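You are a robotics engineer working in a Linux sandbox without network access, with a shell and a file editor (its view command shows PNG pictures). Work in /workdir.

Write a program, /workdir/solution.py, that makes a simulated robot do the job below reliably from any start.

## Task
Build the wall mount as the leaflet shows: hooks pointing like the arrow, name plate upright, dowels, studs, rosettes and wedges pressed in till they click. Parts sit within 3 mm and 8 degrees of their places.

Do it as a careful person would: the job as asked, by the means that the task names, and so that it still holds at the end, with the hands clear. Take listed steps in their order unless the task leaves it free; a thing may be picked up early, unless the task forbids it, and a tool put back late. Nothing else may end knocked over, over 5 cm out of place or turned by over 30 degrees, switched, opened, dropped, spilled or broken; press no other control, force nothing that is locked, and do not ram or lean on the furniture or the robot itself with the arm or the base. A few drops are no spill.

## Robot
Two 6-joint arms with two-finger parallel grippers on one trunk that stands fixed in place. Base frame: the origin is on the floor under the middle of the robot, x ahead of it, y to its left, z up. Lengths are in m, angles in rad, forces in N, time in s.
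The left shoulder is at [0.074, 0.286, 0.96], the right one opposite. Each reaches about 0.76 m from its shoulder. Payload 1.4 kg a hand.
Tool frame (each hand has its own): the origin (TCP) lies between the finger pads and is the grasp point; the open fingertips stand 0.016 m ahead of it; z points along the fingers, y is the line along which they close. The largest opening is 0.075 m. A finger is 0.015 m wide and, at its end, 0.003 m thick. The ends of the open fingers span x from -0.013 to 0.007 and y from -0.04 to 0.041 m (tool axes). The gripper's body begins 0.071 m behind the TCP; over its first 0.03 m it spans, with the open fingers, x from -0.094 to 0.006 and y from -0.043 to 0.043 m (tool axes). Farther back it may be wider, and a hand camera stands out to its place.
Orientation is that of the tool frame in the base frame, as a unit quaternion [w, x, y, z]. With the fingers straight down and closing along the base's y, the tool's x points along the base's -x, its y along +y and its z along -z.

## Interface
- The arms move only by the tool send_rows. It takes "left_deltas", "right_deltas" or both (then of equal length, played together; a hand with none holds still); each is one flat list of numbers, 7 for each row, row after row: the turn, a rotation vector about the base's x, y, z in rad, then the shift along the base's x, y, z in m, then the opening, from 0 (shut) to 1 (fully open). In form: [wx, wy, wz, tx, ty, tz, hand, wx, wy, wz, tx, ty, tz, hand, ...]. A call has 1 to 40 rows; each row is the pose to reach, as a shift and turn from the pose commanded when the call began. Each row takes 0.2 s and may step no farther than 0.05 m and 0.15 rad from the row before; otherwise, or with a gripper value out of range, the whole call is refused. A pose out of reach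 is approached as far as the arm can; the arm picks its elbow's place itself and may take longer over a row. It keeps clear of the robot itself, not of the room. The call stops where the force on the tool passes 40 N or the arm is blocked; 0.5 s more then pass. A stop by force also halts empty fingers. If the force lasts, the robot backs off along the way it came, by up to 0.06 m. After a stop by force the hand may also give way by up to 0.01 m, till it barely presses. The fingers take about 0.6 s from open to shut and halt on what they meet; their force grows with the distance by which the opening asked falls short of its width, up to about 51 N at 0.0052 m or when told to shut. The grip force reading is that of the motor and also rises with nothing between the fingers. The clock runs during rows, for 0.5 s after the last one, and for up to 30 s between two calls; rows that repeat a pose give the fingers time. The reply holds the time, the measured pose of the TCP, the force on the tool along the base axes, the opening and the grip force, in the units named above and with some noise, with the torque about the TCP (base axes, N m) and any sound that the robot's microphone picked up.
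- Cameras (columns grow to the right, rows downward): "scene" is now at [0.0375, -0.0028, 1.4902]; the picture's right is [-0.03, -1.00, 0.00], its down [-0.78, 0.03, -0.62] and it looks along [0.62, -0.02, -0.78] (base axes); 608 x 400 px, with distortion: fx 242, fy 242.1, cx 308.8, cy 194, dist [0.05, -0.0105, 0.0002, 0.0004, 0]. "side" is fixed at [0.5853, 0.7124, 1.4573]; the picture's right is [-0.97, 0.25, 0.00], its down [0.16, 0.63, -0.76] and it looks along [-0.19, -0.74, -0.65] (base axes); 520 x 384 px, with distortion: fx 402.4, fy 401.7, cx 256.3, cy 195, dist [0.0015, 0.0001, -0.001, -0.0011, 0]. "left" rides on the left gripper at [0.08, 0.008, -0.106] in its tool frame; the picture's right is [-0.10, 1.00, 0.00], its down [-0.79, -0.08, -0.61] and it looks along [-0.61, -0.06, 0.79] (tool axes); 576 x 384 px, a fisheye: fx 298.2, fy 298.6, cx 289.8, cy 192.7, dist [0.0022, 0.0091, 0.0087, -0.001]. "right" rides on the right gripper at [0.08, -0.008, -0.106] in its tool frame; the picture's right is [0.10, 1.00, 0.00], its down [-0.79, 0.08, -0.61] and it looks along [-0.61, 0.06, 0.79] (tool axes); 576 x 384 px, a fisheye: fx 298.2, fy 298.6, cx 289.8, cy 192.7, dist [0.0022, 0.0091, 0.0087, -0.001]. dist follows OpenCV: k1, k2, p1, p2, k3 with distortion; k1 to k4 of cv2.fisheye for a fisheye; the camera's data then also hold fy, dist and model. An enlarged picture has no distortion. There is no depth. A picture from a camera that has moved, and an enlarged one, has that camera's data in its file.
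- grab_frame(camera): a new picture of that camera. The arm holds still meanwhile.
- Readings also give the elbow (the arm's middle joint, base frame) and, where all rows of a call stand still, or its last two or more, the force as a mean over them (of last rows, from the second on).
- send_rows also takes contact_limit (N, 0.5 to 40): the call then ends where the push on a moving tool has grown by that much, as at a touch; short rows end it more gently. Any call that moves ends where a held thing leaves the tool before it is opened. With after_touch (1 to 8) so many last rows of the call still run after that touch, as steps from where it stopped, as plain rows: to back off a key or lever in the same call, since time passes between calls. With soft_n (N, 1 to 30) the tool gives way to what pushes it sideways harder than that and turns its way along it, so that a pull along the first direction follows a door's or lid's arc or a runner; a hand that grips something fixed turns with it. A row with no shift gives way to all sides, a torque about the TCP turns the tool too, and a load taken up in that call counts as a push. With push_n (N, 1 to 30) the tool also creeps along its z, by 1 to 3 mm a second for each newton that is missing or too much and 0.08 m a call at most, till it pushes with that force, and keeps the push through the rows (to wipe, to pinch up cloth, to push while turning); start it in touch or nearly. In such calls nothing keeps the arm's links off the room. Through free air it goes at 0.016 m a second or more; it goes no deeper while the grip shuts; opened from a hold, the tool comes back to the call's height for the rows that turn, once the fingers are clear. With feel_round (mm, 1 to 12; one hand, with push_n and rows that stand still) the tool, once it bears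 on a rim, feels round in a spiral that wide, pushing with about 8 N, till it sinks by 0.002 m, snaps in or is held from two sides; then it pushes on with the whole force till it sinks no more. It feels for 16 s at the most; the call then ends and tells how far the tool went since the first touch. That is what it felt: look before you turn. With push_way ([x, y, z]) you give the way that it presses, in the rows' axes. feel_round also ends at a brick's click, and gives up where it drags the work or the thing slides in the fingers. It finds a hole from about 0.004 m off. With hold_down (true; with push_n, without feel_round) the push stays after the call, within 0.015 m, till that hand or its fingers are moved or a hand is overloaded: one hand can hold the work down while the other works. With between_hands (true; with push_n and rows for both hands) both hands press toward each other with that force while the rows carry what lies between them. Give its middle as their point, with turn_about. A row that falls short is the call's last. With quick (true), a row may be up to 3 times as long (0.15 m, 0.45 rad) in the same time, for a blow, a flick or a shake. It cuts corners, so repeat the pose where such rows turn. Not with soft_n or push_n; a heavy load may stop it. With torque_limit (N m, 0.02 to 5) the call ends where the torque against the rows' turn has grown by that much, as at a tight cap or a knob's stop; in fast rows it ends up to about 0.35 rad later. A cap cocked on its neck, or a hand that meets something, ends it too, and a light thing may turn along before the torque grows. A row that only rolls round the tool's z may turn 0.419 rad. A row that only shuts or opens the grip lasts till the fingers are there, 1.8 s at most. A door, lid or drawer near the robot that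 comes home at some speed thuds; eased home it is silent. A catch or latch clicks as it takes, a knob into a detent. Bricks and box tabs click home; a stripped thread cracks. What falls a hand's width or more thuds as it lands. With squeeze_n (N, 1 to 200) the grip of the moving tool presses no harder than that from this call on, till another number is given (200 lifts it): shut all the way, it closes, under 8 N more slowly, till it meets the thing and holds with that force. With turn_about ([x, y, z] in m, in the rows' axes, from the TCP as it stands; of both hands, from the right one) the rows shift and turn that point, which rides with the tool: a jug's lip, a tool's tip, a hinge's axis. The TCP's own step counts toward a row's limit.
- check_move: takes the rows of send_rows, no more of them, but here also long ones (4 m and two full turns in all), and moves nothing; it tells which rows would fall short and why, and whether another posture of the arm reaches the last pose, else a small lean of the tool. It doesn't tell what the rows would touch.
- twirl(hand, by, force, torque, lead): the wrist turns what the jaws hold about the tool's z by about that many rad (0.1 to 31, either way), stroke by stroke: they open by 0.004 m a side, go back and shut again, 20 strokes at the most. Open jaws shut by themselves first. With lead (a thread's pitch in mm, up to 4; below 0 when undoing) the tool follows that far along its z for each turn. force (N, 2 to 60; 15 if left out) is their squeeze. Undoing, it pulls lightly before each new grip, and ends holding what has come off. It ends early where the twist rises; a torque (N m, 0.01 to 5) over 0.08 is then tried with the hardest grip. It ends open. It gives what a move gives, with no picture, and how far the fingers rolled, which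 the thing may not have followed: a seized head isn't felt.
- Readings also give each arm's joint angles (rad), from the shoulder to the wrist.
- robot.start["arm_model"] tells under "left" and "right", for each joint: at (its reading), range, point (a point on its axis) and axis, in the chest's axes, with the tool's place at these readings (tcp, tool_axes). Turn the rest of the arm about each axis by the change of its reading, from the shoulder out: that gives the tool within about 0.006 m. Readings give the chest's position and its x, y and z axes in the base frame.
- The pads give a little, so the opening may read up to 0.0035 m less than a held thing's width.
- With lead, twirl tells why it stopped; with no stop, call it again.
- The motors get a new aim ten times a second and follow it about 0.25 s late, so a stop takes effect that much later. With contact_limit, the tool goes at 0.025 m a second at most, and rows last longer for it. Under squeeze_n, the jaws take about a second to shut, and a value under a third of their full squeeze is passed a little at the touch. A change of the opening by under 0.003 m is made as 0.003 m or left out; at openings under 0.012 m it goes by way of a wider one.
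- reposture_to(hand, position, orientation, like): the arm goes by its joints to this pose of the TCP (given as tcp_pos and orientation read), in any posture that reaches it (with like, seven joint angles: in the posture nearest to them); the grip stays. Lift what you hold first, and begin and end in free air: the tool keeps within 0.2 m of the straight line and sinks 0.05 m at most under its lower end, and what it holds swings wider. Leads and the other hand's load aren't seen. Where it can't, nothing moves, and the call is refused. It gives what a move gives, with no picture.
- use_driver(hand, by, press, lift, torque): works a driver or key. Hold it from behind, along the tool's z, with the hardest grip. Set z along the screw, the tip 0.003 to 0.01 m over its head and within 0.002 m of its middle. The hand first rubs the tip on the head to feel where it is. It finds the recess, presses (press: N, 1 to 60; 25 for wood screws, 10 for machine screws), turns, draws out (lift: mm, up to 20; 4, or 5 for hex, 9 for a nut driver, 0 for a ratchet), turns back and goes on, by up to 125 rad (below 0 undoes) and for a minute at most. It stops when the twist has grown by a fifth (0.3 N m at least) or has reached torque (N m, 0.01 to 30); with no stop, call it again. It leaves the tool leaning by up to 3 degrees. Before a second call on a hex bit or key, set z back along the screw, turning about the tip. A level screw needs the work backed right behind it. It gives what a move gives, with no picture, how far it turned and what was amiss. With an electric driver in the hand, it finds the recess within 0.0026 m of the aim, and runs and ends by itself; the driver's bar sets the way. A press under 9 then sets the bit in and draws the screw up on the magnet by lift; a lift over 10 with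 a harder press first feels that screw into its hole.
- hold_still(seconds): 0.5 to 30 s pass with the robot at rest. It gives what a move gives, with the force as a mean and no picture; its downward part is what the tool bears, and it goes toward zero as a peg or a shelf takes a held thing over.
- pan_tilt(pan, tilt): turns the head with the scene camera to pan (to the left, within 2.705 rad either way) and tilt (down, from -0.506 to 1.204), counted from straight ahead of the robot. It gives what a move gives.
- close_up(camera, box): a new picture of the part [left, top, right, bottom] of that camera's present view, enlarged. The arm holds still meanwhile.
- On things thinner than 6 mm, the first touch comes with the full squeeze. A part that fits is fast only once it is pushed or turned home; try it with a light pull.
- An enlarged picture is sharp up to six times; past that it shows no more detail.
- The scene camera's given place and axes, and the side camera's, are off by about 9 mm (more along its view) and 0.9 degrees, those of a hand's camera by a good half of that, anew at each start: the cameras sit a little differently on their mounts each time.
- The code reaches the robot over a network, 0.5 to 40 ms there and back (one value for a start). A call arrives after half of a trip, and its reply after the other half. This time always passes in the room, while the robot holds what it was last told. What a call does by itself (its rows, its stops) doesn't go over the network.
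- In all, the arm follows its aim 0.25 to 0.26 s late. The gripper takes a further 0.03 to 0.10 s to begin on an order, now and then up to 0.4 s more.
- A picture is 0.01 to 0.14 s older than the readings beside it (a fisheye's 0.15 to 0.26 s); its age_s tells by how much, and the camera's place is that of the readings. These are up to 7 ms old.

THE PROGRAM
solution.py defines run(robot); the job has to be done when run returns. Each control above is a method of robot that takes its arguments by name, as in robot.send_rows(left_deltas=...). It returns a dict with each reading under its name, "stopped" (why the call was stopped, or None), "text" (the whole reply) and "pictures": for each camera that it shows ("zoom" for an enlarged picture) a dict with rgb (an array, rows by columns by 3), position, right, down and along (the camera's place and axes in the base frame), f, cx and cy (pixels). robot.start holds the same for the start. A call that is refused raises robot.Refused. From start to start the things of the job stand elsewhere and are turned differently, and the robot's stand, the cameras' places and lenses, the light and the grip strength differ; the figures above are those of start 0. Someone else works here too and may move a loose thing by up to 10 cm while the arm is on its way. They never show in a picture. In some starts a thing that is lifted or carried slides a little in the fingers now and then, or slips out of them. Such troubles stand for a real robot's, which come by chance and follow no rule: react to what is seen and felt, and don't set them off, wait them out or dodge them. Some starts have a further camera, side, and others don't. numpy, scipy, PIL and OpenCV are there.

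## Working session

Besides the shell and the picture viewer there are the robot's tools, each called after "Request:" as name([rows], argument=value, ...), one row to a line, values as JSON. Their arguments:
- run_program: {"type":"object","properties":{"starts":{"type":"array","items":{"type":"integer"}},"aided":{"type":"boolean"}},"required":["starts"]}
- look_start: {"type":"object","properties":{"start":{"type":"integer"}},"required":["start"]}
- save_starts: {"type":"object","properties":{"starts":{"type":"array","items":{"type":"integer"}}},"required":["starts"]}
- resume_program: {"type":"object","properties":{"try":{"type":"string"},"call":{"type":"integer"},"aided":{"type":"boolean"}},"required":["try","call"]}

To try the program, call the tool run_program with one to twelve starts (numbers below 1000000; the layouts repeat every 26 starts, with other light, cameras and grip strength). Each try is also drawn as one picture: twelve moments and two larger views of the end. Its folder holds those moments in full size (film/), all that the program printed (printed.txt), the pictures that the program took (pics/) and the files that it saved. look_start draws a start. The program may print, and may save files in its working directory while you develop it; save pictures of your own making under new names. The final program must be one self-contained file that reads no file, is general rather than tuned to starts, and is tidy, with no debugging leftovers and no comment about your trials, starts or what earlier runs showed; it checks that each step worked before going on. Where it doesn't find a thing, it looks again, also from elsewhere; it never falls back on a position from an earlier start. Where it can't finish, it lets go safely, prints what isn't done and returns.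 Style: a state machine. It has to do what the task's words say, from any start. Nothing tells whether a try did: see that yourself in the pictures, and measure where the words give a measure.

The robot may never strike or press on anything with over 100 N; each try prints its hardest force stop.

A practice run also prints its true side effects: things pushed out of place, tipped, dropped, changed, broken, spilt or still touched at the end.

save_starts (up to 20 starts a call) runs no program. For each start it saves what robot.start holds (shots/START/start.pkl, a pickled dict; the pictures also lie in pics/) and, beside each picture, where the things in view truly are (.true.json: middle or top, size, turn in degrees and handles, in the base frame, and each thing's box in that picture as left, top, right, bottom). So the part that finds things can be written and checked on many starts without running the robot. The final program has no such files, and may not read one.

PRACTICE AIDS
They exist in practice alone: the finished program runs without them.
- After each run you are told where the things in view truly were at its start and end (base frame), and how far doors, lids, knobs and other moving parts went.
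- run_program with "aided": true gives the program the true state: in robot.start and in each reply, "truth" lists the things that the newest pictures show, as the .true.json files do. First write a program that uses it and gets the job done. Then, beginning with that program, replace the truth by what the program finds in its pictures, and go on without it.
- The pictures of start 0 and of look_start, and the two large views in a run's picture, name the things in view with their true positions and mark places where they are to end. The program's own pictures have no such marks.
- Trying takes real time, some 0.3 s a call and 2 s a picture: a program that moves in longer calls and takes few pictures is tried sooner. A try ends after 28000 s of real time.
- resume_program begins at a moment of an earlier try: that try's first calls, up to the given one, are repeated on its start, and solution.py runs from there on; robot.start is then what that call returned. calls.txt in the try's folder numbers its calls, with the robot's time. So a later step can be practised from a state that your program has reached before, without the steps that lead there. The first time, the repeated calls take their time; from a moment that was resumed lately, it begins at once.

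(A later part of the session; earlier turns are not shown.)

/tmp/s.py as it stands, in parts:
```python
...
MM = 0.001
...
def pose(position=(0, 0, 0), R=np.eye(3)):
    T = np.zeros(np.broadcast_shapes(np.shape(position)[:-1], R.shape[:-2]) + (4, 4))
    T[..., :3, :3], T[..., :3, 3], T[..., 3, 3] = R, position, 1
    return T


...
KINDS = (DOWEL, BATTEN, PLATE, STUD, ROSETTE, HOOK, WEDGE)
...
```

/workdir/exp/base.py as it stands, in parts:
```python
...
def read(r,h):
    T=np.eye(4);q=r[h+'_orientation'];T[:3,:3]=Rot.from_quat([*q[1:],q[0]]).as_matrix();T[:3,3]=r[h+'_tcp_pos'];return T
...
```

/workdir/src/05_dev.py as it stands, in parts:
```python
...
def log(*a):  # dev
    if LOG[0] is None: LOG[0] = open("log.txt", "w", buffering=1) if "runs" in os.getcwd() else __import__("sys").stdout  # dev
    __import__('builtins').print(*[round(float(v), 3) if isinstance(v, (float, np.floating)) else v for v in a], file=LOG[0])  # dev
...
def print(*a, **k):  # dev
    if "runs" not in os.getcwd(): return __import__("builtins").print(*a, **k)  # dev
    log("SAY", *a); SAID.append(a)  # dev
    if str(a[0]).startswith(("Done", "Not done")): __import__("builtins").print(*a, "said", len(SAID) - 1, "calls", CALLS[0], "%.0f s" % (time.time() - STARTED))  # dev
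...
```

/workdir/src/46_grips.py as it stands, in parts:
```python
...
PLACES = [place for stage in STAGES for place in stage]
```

View /workdir/v/a.png

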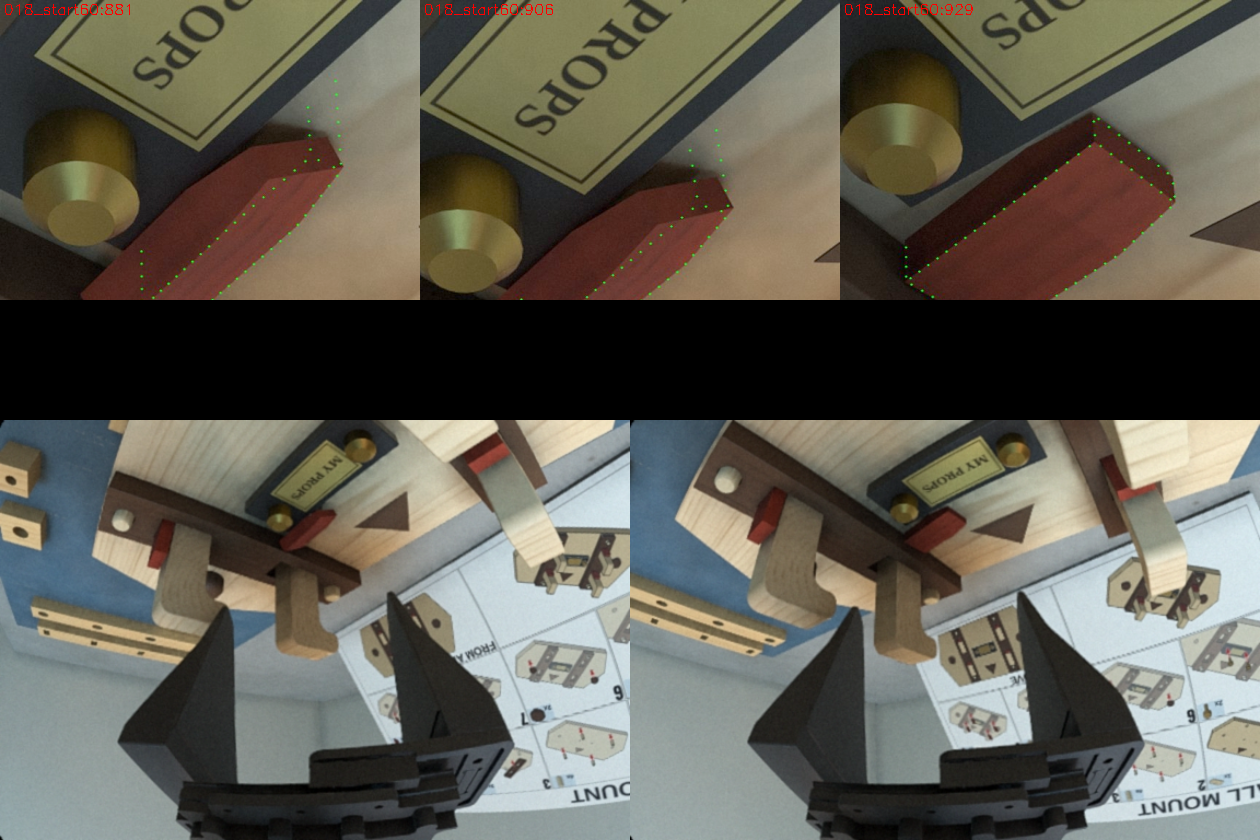

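```bash
cd /workdir && W=150 ./lg 018_start54 'NR>=58 && NR<=108' | grep -v "^=="; echo; W=150 ./lg 018_start66 'NR>=330 && NR<=372' | grep -v "^=="; echo;  W=150 ./lg 018_start97 'NR>=226 && NR<=280' | grep -v "^=="
```

```text
refit dowel [0.2 -0.7 0.1 | 0.1 0.1 7.0] 0.741 at [-170.9 -360.4    0.1]
refit dowel [-0.4 0.7 0.2 | -0.0 -0.0 0.0] 0.815 at [-171.3 -359.7    0.3]
miss [-0.7 -0.5 1.2 | -0.2 -0.2 -0.2]
miss [-0.8 -0.3 0.3 | -0.2 -0.2 -0.3]
held [-0.5 0.0 -0.1 | -0.0 0.9 0.0] 0.791 0.986 moved at [79.4 76.9 31.2] axis [ 1.1 -0.2]
miss [0.4 1.9 9.2 | 0.2 1.1 0.3]
held [0.0 -0.0 0.1 | 0.0 0.8 -0.0] 0.862 0.986 moved at [79.7 76.9 22.5] axis [ 1.1 -0.1]
miss [0.7 1.9 0.5 | 0.1 1.1 0.0]
held [-0.0 0.0 0.0 | -0.0 0.3 0.0] 0.895 0.986 moved at [79.1 75.1 22.9] axis [ 0.5 -0.2]
miss [0.1 0.1 0.9 | 0.2 0.5 -0.2]
  #101 t149 left 12 {'contact_limit': 12} at [71.4 75.8 52.3] F [-0.6, -0.7, -0.3] gap 10.7/53 stopped in row 8 (left hand): the force on the tool cha
held [0.0 0.0 -0.0 | -0.0 0.2 0.0] 0.952 0.981 moved at [78.5 74.6 18.4] axis [ 0.1 -0.4]
BLOCKED
held [-0.1 -0.0 0.1 | 0.0 -0.0 -0.0] 0.908 0.986 moved at [78.2 73.5 27. ] axis [ 0.3 -0.1]
miss [-0.8 -1.5 5.0 | 0.1 0.3 -0.0]
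held [-0.0 -0.0 0.1 | 0.0 0.0 -0.0] 0.892 0.986 moved at [79.  75.  22.2] axis [-0.1  0.4]
miss [0.0 -0.0 0.2 | -0.4 -0.1 -0.2]
  #110 t156 left 11 {'contact_limit': 12} at [71.2 75.8 51.6] F [-3.1, 0.9, 2.9] gap 10.7/53 stopped in row 8 (left hand): the force on the tool chang
held [0.0 0.0 -0.0 | -0.0 0.1 0.0] 0.957 0.981 moved at [78.9 74.3 18.2] axis [-0.3 -0.1]
BLOCKED
held [0.0 -0.0 -0.0 | 0.1 -0.0 -0.0] 0.919 0.986 moved at [78.  73.8 25.5] axis [-0.2  0.1]
miss [-2.0 -1.1 3.5 | -0.1 -0.2 -0.0]
held [-0.0 -0.0 0.1 | -0.0 0.0 0.0] 0.889 0.986 moved at [80.9 76.5 21.8] axis [0.2 0.5]
miss [0.9 1.6 -0.2 | -0.5 0.2 -0.0]
held [-0.0 0.0 0.0 | -0.0 -0.0 0.0] 0.895 0.986 moved at [79.8 75.1 21.5] axis [-0.2 -0.1]
miss [-0.2 0.1 -0.5 | 0.1 -0.2 -0.1]
  #122 t167 left 11 {'contact_limit': 12} at [74.8 75.3 52.7] F [0.3, 0.3, 1.3] gap 10.7/53 stopped in row 10 (left hand): the force on the tool chang
held [-0.1 -0.0 0.2 | -0.0 0.0 0.0] 0.927 0.983 moved at [83.8 74.  19.4] axis [-1.5 -0.3]
BLOCKED
held [0.1 0.0 -0.1 | -0.0 0.1 0.0] 0.902 0.986 moved at [82.  74.2 25.5] axis [-1.1 -0.4]
miss [4.0 -0.8 3.5 | 0.4 -1.1 0.4]
held [-0.0 -0.0 0.0 | -0.0 -0.0 0.0] 0.908 0.986 moved at [78.9 80.1 22.1] axis [ 0.4 -0.4]
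miss [0.9 5.1 0.1 | 0.4 0.4 0.5]
held [0.0 -0.0 -0.0 | 0.0 -0.0 -0.0] 0.917 0.986 moved at [78.5 75.5 23. ] axis [-0.1  0. ]
miss [0.5 0.5 1.0 | -0.0 -0.1 0.3]
held [0.0 -0.0 -0.0 | 0.1 0.1 -0.0] 0.96 0.977 moved at [78.2 75.  12.6] axis [-0.3 -0.1]
  #137 t184 left 15 {'contact_limit': 31} at [71.9 75.8 39.7] F [-1.1, 0.3, 0.7] gap 10.7/53 heard: snap
placed dowel clicked

miss [-0.7 0.4 -0.6 | 0.0 0.1 0.1]
  slid? (2,) [-0.1 0.8 -0.6 | 0.3 0.8 -0.4] 0.623 ('[0.2 0.6 -2.1 | 0.1 0.2 -0.1]', 0.93)
held [-1.7 0.0 1.4 | -0.3 -0.0 -0.0] 0.986 0.986 moved at [  1.7 137.3  30.5] axis [-0.1 -0.1]
miss [1.7 2.3 8.5 | 0.1 -0.1 -0.2]
held [-0.0 0.0 -0.0 | 0.0 -0.0 0.0] 0.988 0.986 still at [  0.1 137.   22.5] axis [-0.1 -0.2]
miss [0.1 2.0 0.5 | 0.2 -0.1 -0.2]
held [-0.0 -0.0 0.0 | -0.0 -0.0 -0.0] 0.986 0.986 still at [ -0.5 134.6  21.5] axis [ 0.1 -0.3]
miss [-0.5 -0.4 -0.5 | 0.3 0.1 -0.2]
held [-0.0 0.0 0.0 | -0.0 -0.0 -0.0] 0.985 0.986 still at [ -0.4 134.7  18.3] axis [0.4 0.9]
BLOCKED
held [-0.0 0.0 0.0 | -0.0 -0.0 -0.0] 0.987 0.986 still at [ -0.6 134.1  25.7] axis [0.4 0.7]
miss [-0.6 -0.9 3.7 | -0.7 0.4 0.2]
held [-0.0 0.0 0.0 | -0.0 -0.0 -0.0] 0.987 0.986 still at [  0.4 135.1  24.5] axis [-0.1  0.5]
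miss [0.4 0.1 2.5 | -0.5 -0.1 0.2]
held [-0.0 -0.0 0.0 | 0.0 -0.0 0.0] 0.986 0.986 moved at [  0.4 134.5  18.5] axis [0.4 1.9]
BLOCKED
held [-0.0 -0.0 0.0 | 0.0 -0.0 0.0] 0.988 0.986 still at [  0.3 133.3  26. ] axis [0.2 1.6]
miss [-0.3 -0.9 4.0 | -1.6 0.2 0.6]
held [-0.0 0.0 0.0 | -0.0 -0.0 -0.0] 0.987 0.986 still at [  1.4 134.5  22.6] axis [0.1 0.2]
miss [0.6 0.1 0.6 | -0.2 0.1 0.2]
held [-0.0 -0.0 -0.0 | 0.0 -0.0 0.0] 0.987 0.986 still at [  0.9 133.9  19.2] axis [0.5 1.5]
BLOCKED
held [-0.0 -0.0 0.0 | -0.0 -0.0 -0.0] 0.987 0.986 still at [  1.5 132.7  25.6] axis [0.4 1.5]
miss [2.1 -3.1 3.6 | -1.5 0.4 0.6]
held [-0.0 -0.0 -0.0 | 0.0 -0.0 0.0] 0.987 0.986 moved at [ -1.6 136.4  20.8] axis [-0.1 -0.2]
miss [-0.8 0.8 -1.2 | 0.2 -0.1 -0.1]
held [-0.0 -0.0 -0.0 | -0.0 -0.0 -0.0] 0.988 0.986 still at [ -0.4 135.8  23. ] axis [-0.2 -0.3]
miss [0.5 0.3 1.0 | 0.3 -0.2 -0.1]
held [-0.0 0.0 -0.0 | 0.0 -0.0 0.0] 0.987 0.986 still at [ -0.3 135.3  11.7] axis [-0.3 -0.3]
  #441 t639 left 14 {'contact_limit': 36} at [  0.3 138.   40.7] F [-0.9, 1.9, 1.1] gap 26.1/58 heard: snap
placed rosette clicked

miss [-0.3 -1.0 1.0 | 0.0 -0.2 -0.2]
miss [-0.4 0.4 -0.2 | 0.1 0.2 -0.1]
held [0.3 -0.2 0.0 | 0.0 -0.0 -0.0] 0.899 0.987 moved at [-0.5 32.3 43.6] axis [-0.2  0.1]
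guide plate [-0.0 -1.1 -0.5 | 0.2 0.1 0.1] 217 0.752
miss [-0.4 1.8 12.6 | -0.1 -0.2 0.2]
held [0.1 0.1 -0.1 | -0.0 0.1 0.0] 0.88 0.987 still at [-1.2 31.8 29.7] axis [ 0.3 -0.1]
guide plate [0.0 -0.9 -0.5 | 0.2 0.1 0.1] 202 0.679
miss [-1.2 1.1 -1.3 | 0.1 0.3 -0.2]
held [0.0 0.0 -0.1 | -0.0 -0.1 0.0] 0.917 0.987 still at [ 0.6 30.5 32. ] axis [-0.  0.]
miss [0.6 -0.2 1.0 | -0.0 -0.0 -0.1]
held [0.0 -0.0 -0.0 | 0.0 0.1 -0.0] 0.924 0.717 still at [ 0.6 29.5 19.2] axis [-0.2  0.2]
BLOCKED
held [0.0 0.0 -0.1 | -0.0 -0.0 0.0] 0.907 0.987 still at [-0.7 29.5 35.1] axis [0.1 0. ]
guide plate [0.2 -1.5 -0.5 | 0.2 0.1 0.0] 214 0.67
miss [-0.7 -0.9 4.1 | -0.0 0.1 -0.1]
held [0.0 0.0 -0.1 | -0.0 0.0 0.0] 0.923 0.987 still at [ 0.4 29.8 33.3] axis [-0.1  0.2]
guide plate [0.2 -1.3 -0.5 | 0.2 0.1 -0.0] 212 0.651
miss [0.3 -0.7 2.3 | -0.2 -0.1 0.3]
  #298 t426 left 17 {'contact_limit': 12} at [-1.  29.5 56.5] F [3.0, -2.5, 2.5] gap 12.4/52 stopped in row 15 (left hand): the force on the tool chan
held [0.0 -0.1 -0.0 | 0.1 0.0 -0.0] 0.926 0.74 still at [-0.2 29.3 19.3] axis [-0.1  0.3]
BLOCKED
held [0.0 0.0 -0.0 | -0.0 -0.0 0.0] 0.915 0.987 still at [-0.1 29.2 34.7] axis [-0.1  0.2]
guide plate [-0.0 -1.8 -0.5 | 0.2 0.1 0.2] 214 0.653
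miss [-0.8 -0.6 3.7 | -0.2 -0.1 0.2]
held [0.0 -0.0 -0.0 | 0.0 -0.0 -0.0] 0.9 0.987 still at [ 1.9 31.5 28.6] axis [ 0.1 -0.2]
guide plate [0.0 -2.0 -0.5 | 0.2 0.1 0.2] 210 0.669
miss [1.1 1.8 -2.4 | 0.2 0.1 -0.4]
held [-0.0 0.0 -0.0 | -0.1 -0.1 0.0] 0.922 0.987 still at [ 1.2 29.7 31.2] axis [ 0.  -0.1]
miss [0.4 0.0 0.2 | 0.1 0.0 -0.1]
  #310 t439 left 15 {'contact_limit': 12} at [-0.5 28.6 56.6] F [-0.6, 0.4, 0.9] gap 12.4/53 stopped in row 14 (left hand): the force on the tool chan
held [0.1 -0.0 -0.0 | 0.1 0.2 -0.0] 0.921 0.74 still at [ 0.4 28.8 19.4] axis [-0. -0.]
BLOCKED
held [-0.0 0.0 0.0 | -0.1 -0.1 0.0] 0.91 0.987 still at [-0.6 29.3 34.1] axis [ 0.1 -0.2]
guide plate [0.2 -2.3 -0.5 | 0.2 0.1 0.2] 211 0.681
miss [0.2 -1.3 3.1 | 0.2 0.1 -0.0]
held [0.0 -0.0 -0.0 | 0.0 -0.0 -0.0] 0.912 0.987 still at [-0.2 30.5 31.6] axis [-0.  0.]
guide plate [0.2 -2.4 -0.5 | 0.2 0.1 0.2] 209 0.716
miss [0.6 -0.1 0.6 | -0.0 -0.0 0.3]
held [0.0 -0.0 0.0 | 0.0 0.1 -0.0] 0.913 0.783 still at [-0.5 31.  13.7] axis [ 0.  -0.2]
  #322 t454 left 15 {'contact_limit': 31} at [-1.3 30.2 46.7] F [-2.7, 2.2, 1.9] gap 12.4/54 heard: snap
placed stud clicked
tray at [0.0 0.0 -0.0 | -0.0 0.0 0.0] 0.756
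```

```bash
cd /workdir && cat > exp/entries.py <<'EOF'
from lib import *
import re
rows=[]
for run in sorted(r.split('/')[-1] for a in sys.argv[1].split(',') for r in glob.glob('runs/%s_*'%a)):
    last=None;s=None;L=open(f'runs/{run}/log.txt').read().split('\n')
    for i,l in enumerate(L):
        if l.startswith('=='): s,kind=l.split()[1:3]
        if l.startswith('plan '): hand=l.split()[1];le=re.findall(r"\('([^']*)'",l)[1]
        if l.startswith('  #') and 'contact_limit' in l: stopped='stopped' in l
        m=re.match(r'held.* at \[([^\]]*)\]',l)
        if m:
            p=np.array(m[1].split(),float)
            if s=='ALIGN': last=p
            if s=='ENTER':
                P=min((q for q in PLACES if q.kind.name==kind),key=lambda q:np.linalg.norm(q.pose[:2,3]/MM-p[:2])) if kind in [q.kind.name for q in PLACES] else None
                c=P.pose[:3,3]/MM
                if np.linalg.norm(c[:2]-p[:2])<12: rows.append((run[2:3]+run[9:],kind,hand[0],le,c[:2],last[:2]-c[:2],last[2]-c[2]-P.travel/MM,p[:2]-c[:2],p[2]-P.last_rim/MM,L[i+1]=='BLOCKED',stopped,'hidden' in l))
for r in rows:
    if r[9] or len(sys.argv)>2 and r[1] in sys.argv[2]: print(*r[:4],r[4].round(),'from',r[5].round(1),round(r[6],1),'to',r[7].round(1),round(r[8],1),'BLOCKED'*r[9],'stop'*r[10],'hidden'*r[11])
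for k in KINDS:
    R=[r for r in rows if r[1]==k.name];ok=[r for r in R if not r[9]]
    if ok: print(k.name,len(R),'blocked',len(R)-len(ok),'from',np.mean([r[5] for r in ok],0).round(2),np.std([r[5] for r in ok],0).round(2),'in',np.mean([r[7] for r in ok],0).round(2),np.std([r[7] for r in ok],0).round(2))
EOF
./py exp/entries.py 018 dowel,stud,rosette
```

```text
852 dowel r +35/-30 [ 79. -75.] from [-0.9  0.1] 4.0 to [ 0.  -0.2] -6.4   
852 dowel l +35/-30 [79. 75.] from [0.2 0.8] 3.6 to [0.3 0. ] -4.5   
852 dowel r -5/-75 [-79. -75.] from [-0.7  0.8] 3.8 to [ 0.1 -0.2] -7.3   
852 dowel r -20/-60 [-79.  75.] from [-0.8  0. ] 0.2 to [ 0.3 -0.2] -3.9   
852 stud r +0/-75 [  0. -31.] from [-0.4  0.9] 2.4 to [0.1 0.1] -5.8   
852 stud l -30/-150 [ 0. 31.] from [0.2 0.9] 3.3 to [-0.2 -0.1] -6.8   
852 rosette r -5/-75 [   0. -135.] from [-0.1 -0.4] 3.8 to [0.1 0.4] -8.3   
852 rosette l -45/90 [  0. 135.] from [-0.4 -0.4] 2.8 to [-0.3  0. ] -7.2   
854 dowel r +35/15 [ 79. -75.] from [-0.3 -0.8] 1.9 to [ 0.2 -0.2] -5.6   
854 dowel l +50/-0 [79. 75.] from [0.1 0.1] 3.9 to [-0.5 -0.4] -0.6 BLOCKED stop 
854 dowel l +50/-0 [79. 75.] from [0. 0.] 3.2 to [-0.1 -0.7] -0.8 BLOCKED stop 
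854 dowel l +50/-0 [79. 75.] from [0.8 0.1] 2.5 to [ 4.8 -1. ] 0.4 BLOCKED stop 
854 dowel l +50/-0 [79. 75.] from [-0.5  0.5] 4.0 to [-0.8  0. ] -6.4   
854 dowel r -5/-75 [-79. -75.] from [-0.3  0.1] 2.5 to [0.3 0. ] -5.3   
854 dowel l -35/75 [-79.  75.] from [0.3 0.2] 2.7 to [-0.3 -2. ] -1.5 BLOCKED stop 
854 dowel l -35/75 [-79.  75.] from [-0.2  0.1] 2.8 to [-0.3 -0.8] -5.1   
854 stud l +15/-30 [ 0. 31.] from [-0.1  0. ] 2.4 to [ 0.1 -0.1] -4.9   
854 stud l +20/-30 [  0. -31.] from [0.8 0.7] 3.1 to [-0.2  0.3] -7.8   
854 rosette r -5/-75 [   0. -135.] from [ 0.1 -0.4] 2.1 to [ 0.4 -0.3] -7.2   
854 rosette l +0/-105 [  0. 135.] from [-0.5 -0.1] 2.5 to [-0.1  0.2] -6.9   
858 dowel r -15/-75 [ 79. -75.] from [-0.3 -0.5] 2.9 to [ 0.1 -0.2] -4.4   
858 dowel r +35/45 [79. 75.] from [0.5 0. ] 4.7 to [ 0.  -0.1] -1.6 BLOCKED stop 
858 dowel r +35/45 [79. 75.] from [ 0.5 -0.4] 4.5 to [ 0.1 -0.1] -4.4   
858 dowel r +0/-45 [-79. -75.] from [0.  0.1] 2.8 to [ 0.2 -0.4] -7.5   
858 dowel r -40/165 [-79.  75.] from [ 0.2 -0.3] 3.8 to [0.1 0. ] -3.7   
858 stud l +0/-0 [ 0. 31.] from [-0.7  0.6] 1.8 to [-0.3 -0.1] -7.1   
858 stud l +0/30 [  0. -31.] from [0.1 0.1] 2.5 to [-0.4 -0.1] -5.0   
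858 rosette l +0/-105 [  0. 135.] from [0.1 0. ] 3.5 to [0.3 0.2] -8.2   
858 rosette l -10/60 [   0. -135.] from [-0.1 -0.1] 4.5 to [ 0.1 -0.6] -7.1   
860 dowel r +50/30 [ 79. -75.] from [-0.4  0.2] 2.5 to [0.6 0.5] -0.2 BLOCKED stop 
860 dowel r +50/30 [ 79. -75.] from [ 0.3 -0.1] 1.9 to [ 0.1 -0.2] -4.2   
860 dowel l +50/-0 [79. 75.] from [-0.3 -0.4] 3.1 to [0. 0.] -5.8   
860 dowel r +45/-0 [-79. -75.] from [-0.5  0.6] 5.1 to [-0.4 -0.1] -6.9   
860 dowel r +45/30 [-79.  75.] from [0. 0.] 4.2 to [-0.4 -0.1] -6.9   
860 stud l -35/90 [ 0. 31.] from [0.7 0.4] 3.9 to [-0.   0.5] -6.8   
860 stud r +50/75 [  0. -31.] from [ 0.2 -0.5] 5.0 to [-0.6 -0.1] -5.2   
860 rosette l -5/105 [  0. 135.] from [-0.3 -0.3] 2.7 to [-0.  0.] -6.7   
860 rosette r +60/30 [   0. -135.] from [ 0.2 -0.5] 3.8 to [ 3.7 -0.3] -0.2 BLOCKED stop 
860 rosette r +60/30 [   0. -135.] from [-0.8 -0.7] 2.4 to [-1. -1.] -6.8   
861 dowel r +45/15 [ 79. -75.] from [0.5 0.2] 2.7 to [0.8 0.6] -0.6 BLOCKED  
861 dowel r +45/15 [ 79. -75.] from [0.7 0.8] 5.0 to [ 0.2 -0.1] -6.5   
861 dowel l +40/-0 [79. 75.] from [-0.2 -0.3] 2.9 to [1.7 0.1] -4.7   
861 dowel r -5/-75 [-79. -75.] from [0.3 0. ] 3.4 to [ 0.5 -0.4] -7.3   
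861 dowel r +35/30 [-79.  75.] from [-0.1 -0.2] 3.0 to [0.4 0.4] -6.1   
861 stud l +25/-30 [ 0. 31.] from [-1.  0.] 2.5 to [ 0.3 -0.2] -4.3   
861 stud l +30/-30 [  0. -31.] from [-0.1  0. ] 3.0 to [-0.6  0.2] -5.1   
861 rosette l -10/-120 [  0. 135.] from [0.2 0. ] 3.7 to [0.5 0.4] -5.7   
861 rosette r -40/-90 [   0. -135.] from [ 0.7 -0.8] 3.8 to [ 0.5 -0.6] -6.8   
866 dowel r +30/-15 [ 79. -75.] from [-0.4 -0.1] 2.5 to [ 0.3 -0.2] -6.2   
866 dowel l +40/-90 [79. 75.] from [-0.1  0.5] 3.5 to [ 0.1 -0.7] -6.3   
866 dowel r +0/-45 [-79. -75.] from [ 0.2 -0.2] 3.2 to [0. 0.] -7.2   
866 dowel r -10/165 [-79.  75.] from [0.1 0.8] 3.6 to [-0.3  0. ] -6.4   
866 stud l +0/60 [ 0. 31.] from [-0.5 -0.4] 3.0 to [-0.2 -0.1] -6.2   
866 stud r +15/45 [  0. -31.] from [-0.6  0. ] 3.2 to [ 0.2 -0.3] -6.2   
866 rosette r -5/-75 [   0. -135.] from [0.  0.5] 4.7 to [-0.3  0.3] -7.6   
866 rosette l -35/75 [  0. 135.] from [-0.5 -0.4] 2.5 to [-0.4 -0.3] -0.7 BLOCKED  
866 rosette l -35/75 [  0. 135.] from [0.4 0.1] 5.5 to [ 0.4 -0.5] -0.5 BLOCKED  
866 rosette l -35/75 [  0. 135.] from [ 1.4 -0.5] 3.6 to [ 0.9 -1.1] 0.2 BLOCKED  
866 rosette l -35/75 [  0. 135.] from [-0.4  0.8] 4.0 to [-0.3  0.3] -7.3   
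897 dowel r +30/15 [ 79. -75.] from [ 0.5 -0.2] 4.8 to [ 0.3 -0.1] -6.5   
897 dowel l +30/-30 [79. 75.] from [-0.5  0.4] 1.5 to [0.3 0. ] -3.6   
897 dowel r -5/-75 [-79. -75.] from [-0.4  0.7] 2.3 to [-0.1 -0.1] -2.4  stop 
897 dowel r +35/-0 [-79.  75.] from [ 0.3 -0.4] 3.5 to [-0.3 -0.3] -6.8   
897 stud l +20/-30 [ 0. 31.] from [ 0.6 -0.5] 4.0 to [ 0.6 -1.5] 0.2 BLOCKED  
897 stud l +20/-30 [ 0. 31.] from [ 0.4 -1.2] 5.3 to [-0.2 -1.7] 0.3 BLOCKED stop 
897 stud l +20/-30 [ 0. 31.] from [ 1.2 -1.3] 3.2 to [ 0.4 -2.2] 0.4 BLOCKED stop 
897 stud l +20/-30 [ 0. 31.] from [-0.2 -0.5] 3.6 to [-0.5  0. ] -5.3   
897 stud r -15/-90 [  0. -31.] from [-0.1 -0.9] 4.4 to [ 0.1 -0.5] -5.9   
897 rosette r -5/-75 [   0. -135.] from [0.4 0.5] 3.9 to [0.3 0.2] -7.2   
897 rosette l +0/-105 [  0. 135.] from [0.2 0.1] 3.5 to [0.3 0. ] -5.4   
dowel 35 blocked 7 from [-0.11  0.09] [0.4  0.45] in [ 0.11 -0.15] [0.42 0.23]
batten 14 blocked 0 from [0.02 0.04] [0.51 0.55] in [0.24 0.04] [0.47 0.33]
stud 17 blocked 3 from [-0.12  0.09] [0.49 0.53] in [-0.16 -0.04] [0.29 0.24]
rosette 18 blocked 4 from [-0.06 -0.09] [0.38 0.44] in [ 0.04 -0.04] [0.4  0.42]
hook 28 blocked 0 from [-1.34  0.06] [0.87 0.6 ] in [-1.09  0.04] [0.84 0.89]
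wedge 26 blocked 0 from [-0.37 -0.32] [1.17 0.64] in [-0.09 -0.45] [0.59 0.72]
```

```bash
cd /workdir; wc -l src/*.py; ls
```

```text
    18 src/00_head.py
    93 src/05_dev.py
    69 src/10_poses.py
   191 src/20_shapes.py
   224 src/30_views.py
    81 src/40_tray.py
   119 src/42_parts.py
    61 src/43_relief.py
    99 src/45_gripper.py
   166 src/46_grips.py
   180 src/50_arms.py
   338 src/55_finding.py
   266 src/58_planning.py
   216 src/60_rig.py
   117 src/62_holding.py
   105 src/65_bench.py
   534 src/70_job.py
  2877 total
build.py
crop.py
ed.py
exp
kin.py
lg
lib.py
limit.txt
mont.py
ortho.py
pics
py
runs
shots
solution.py
src
start0
tr
truth.py
v
```

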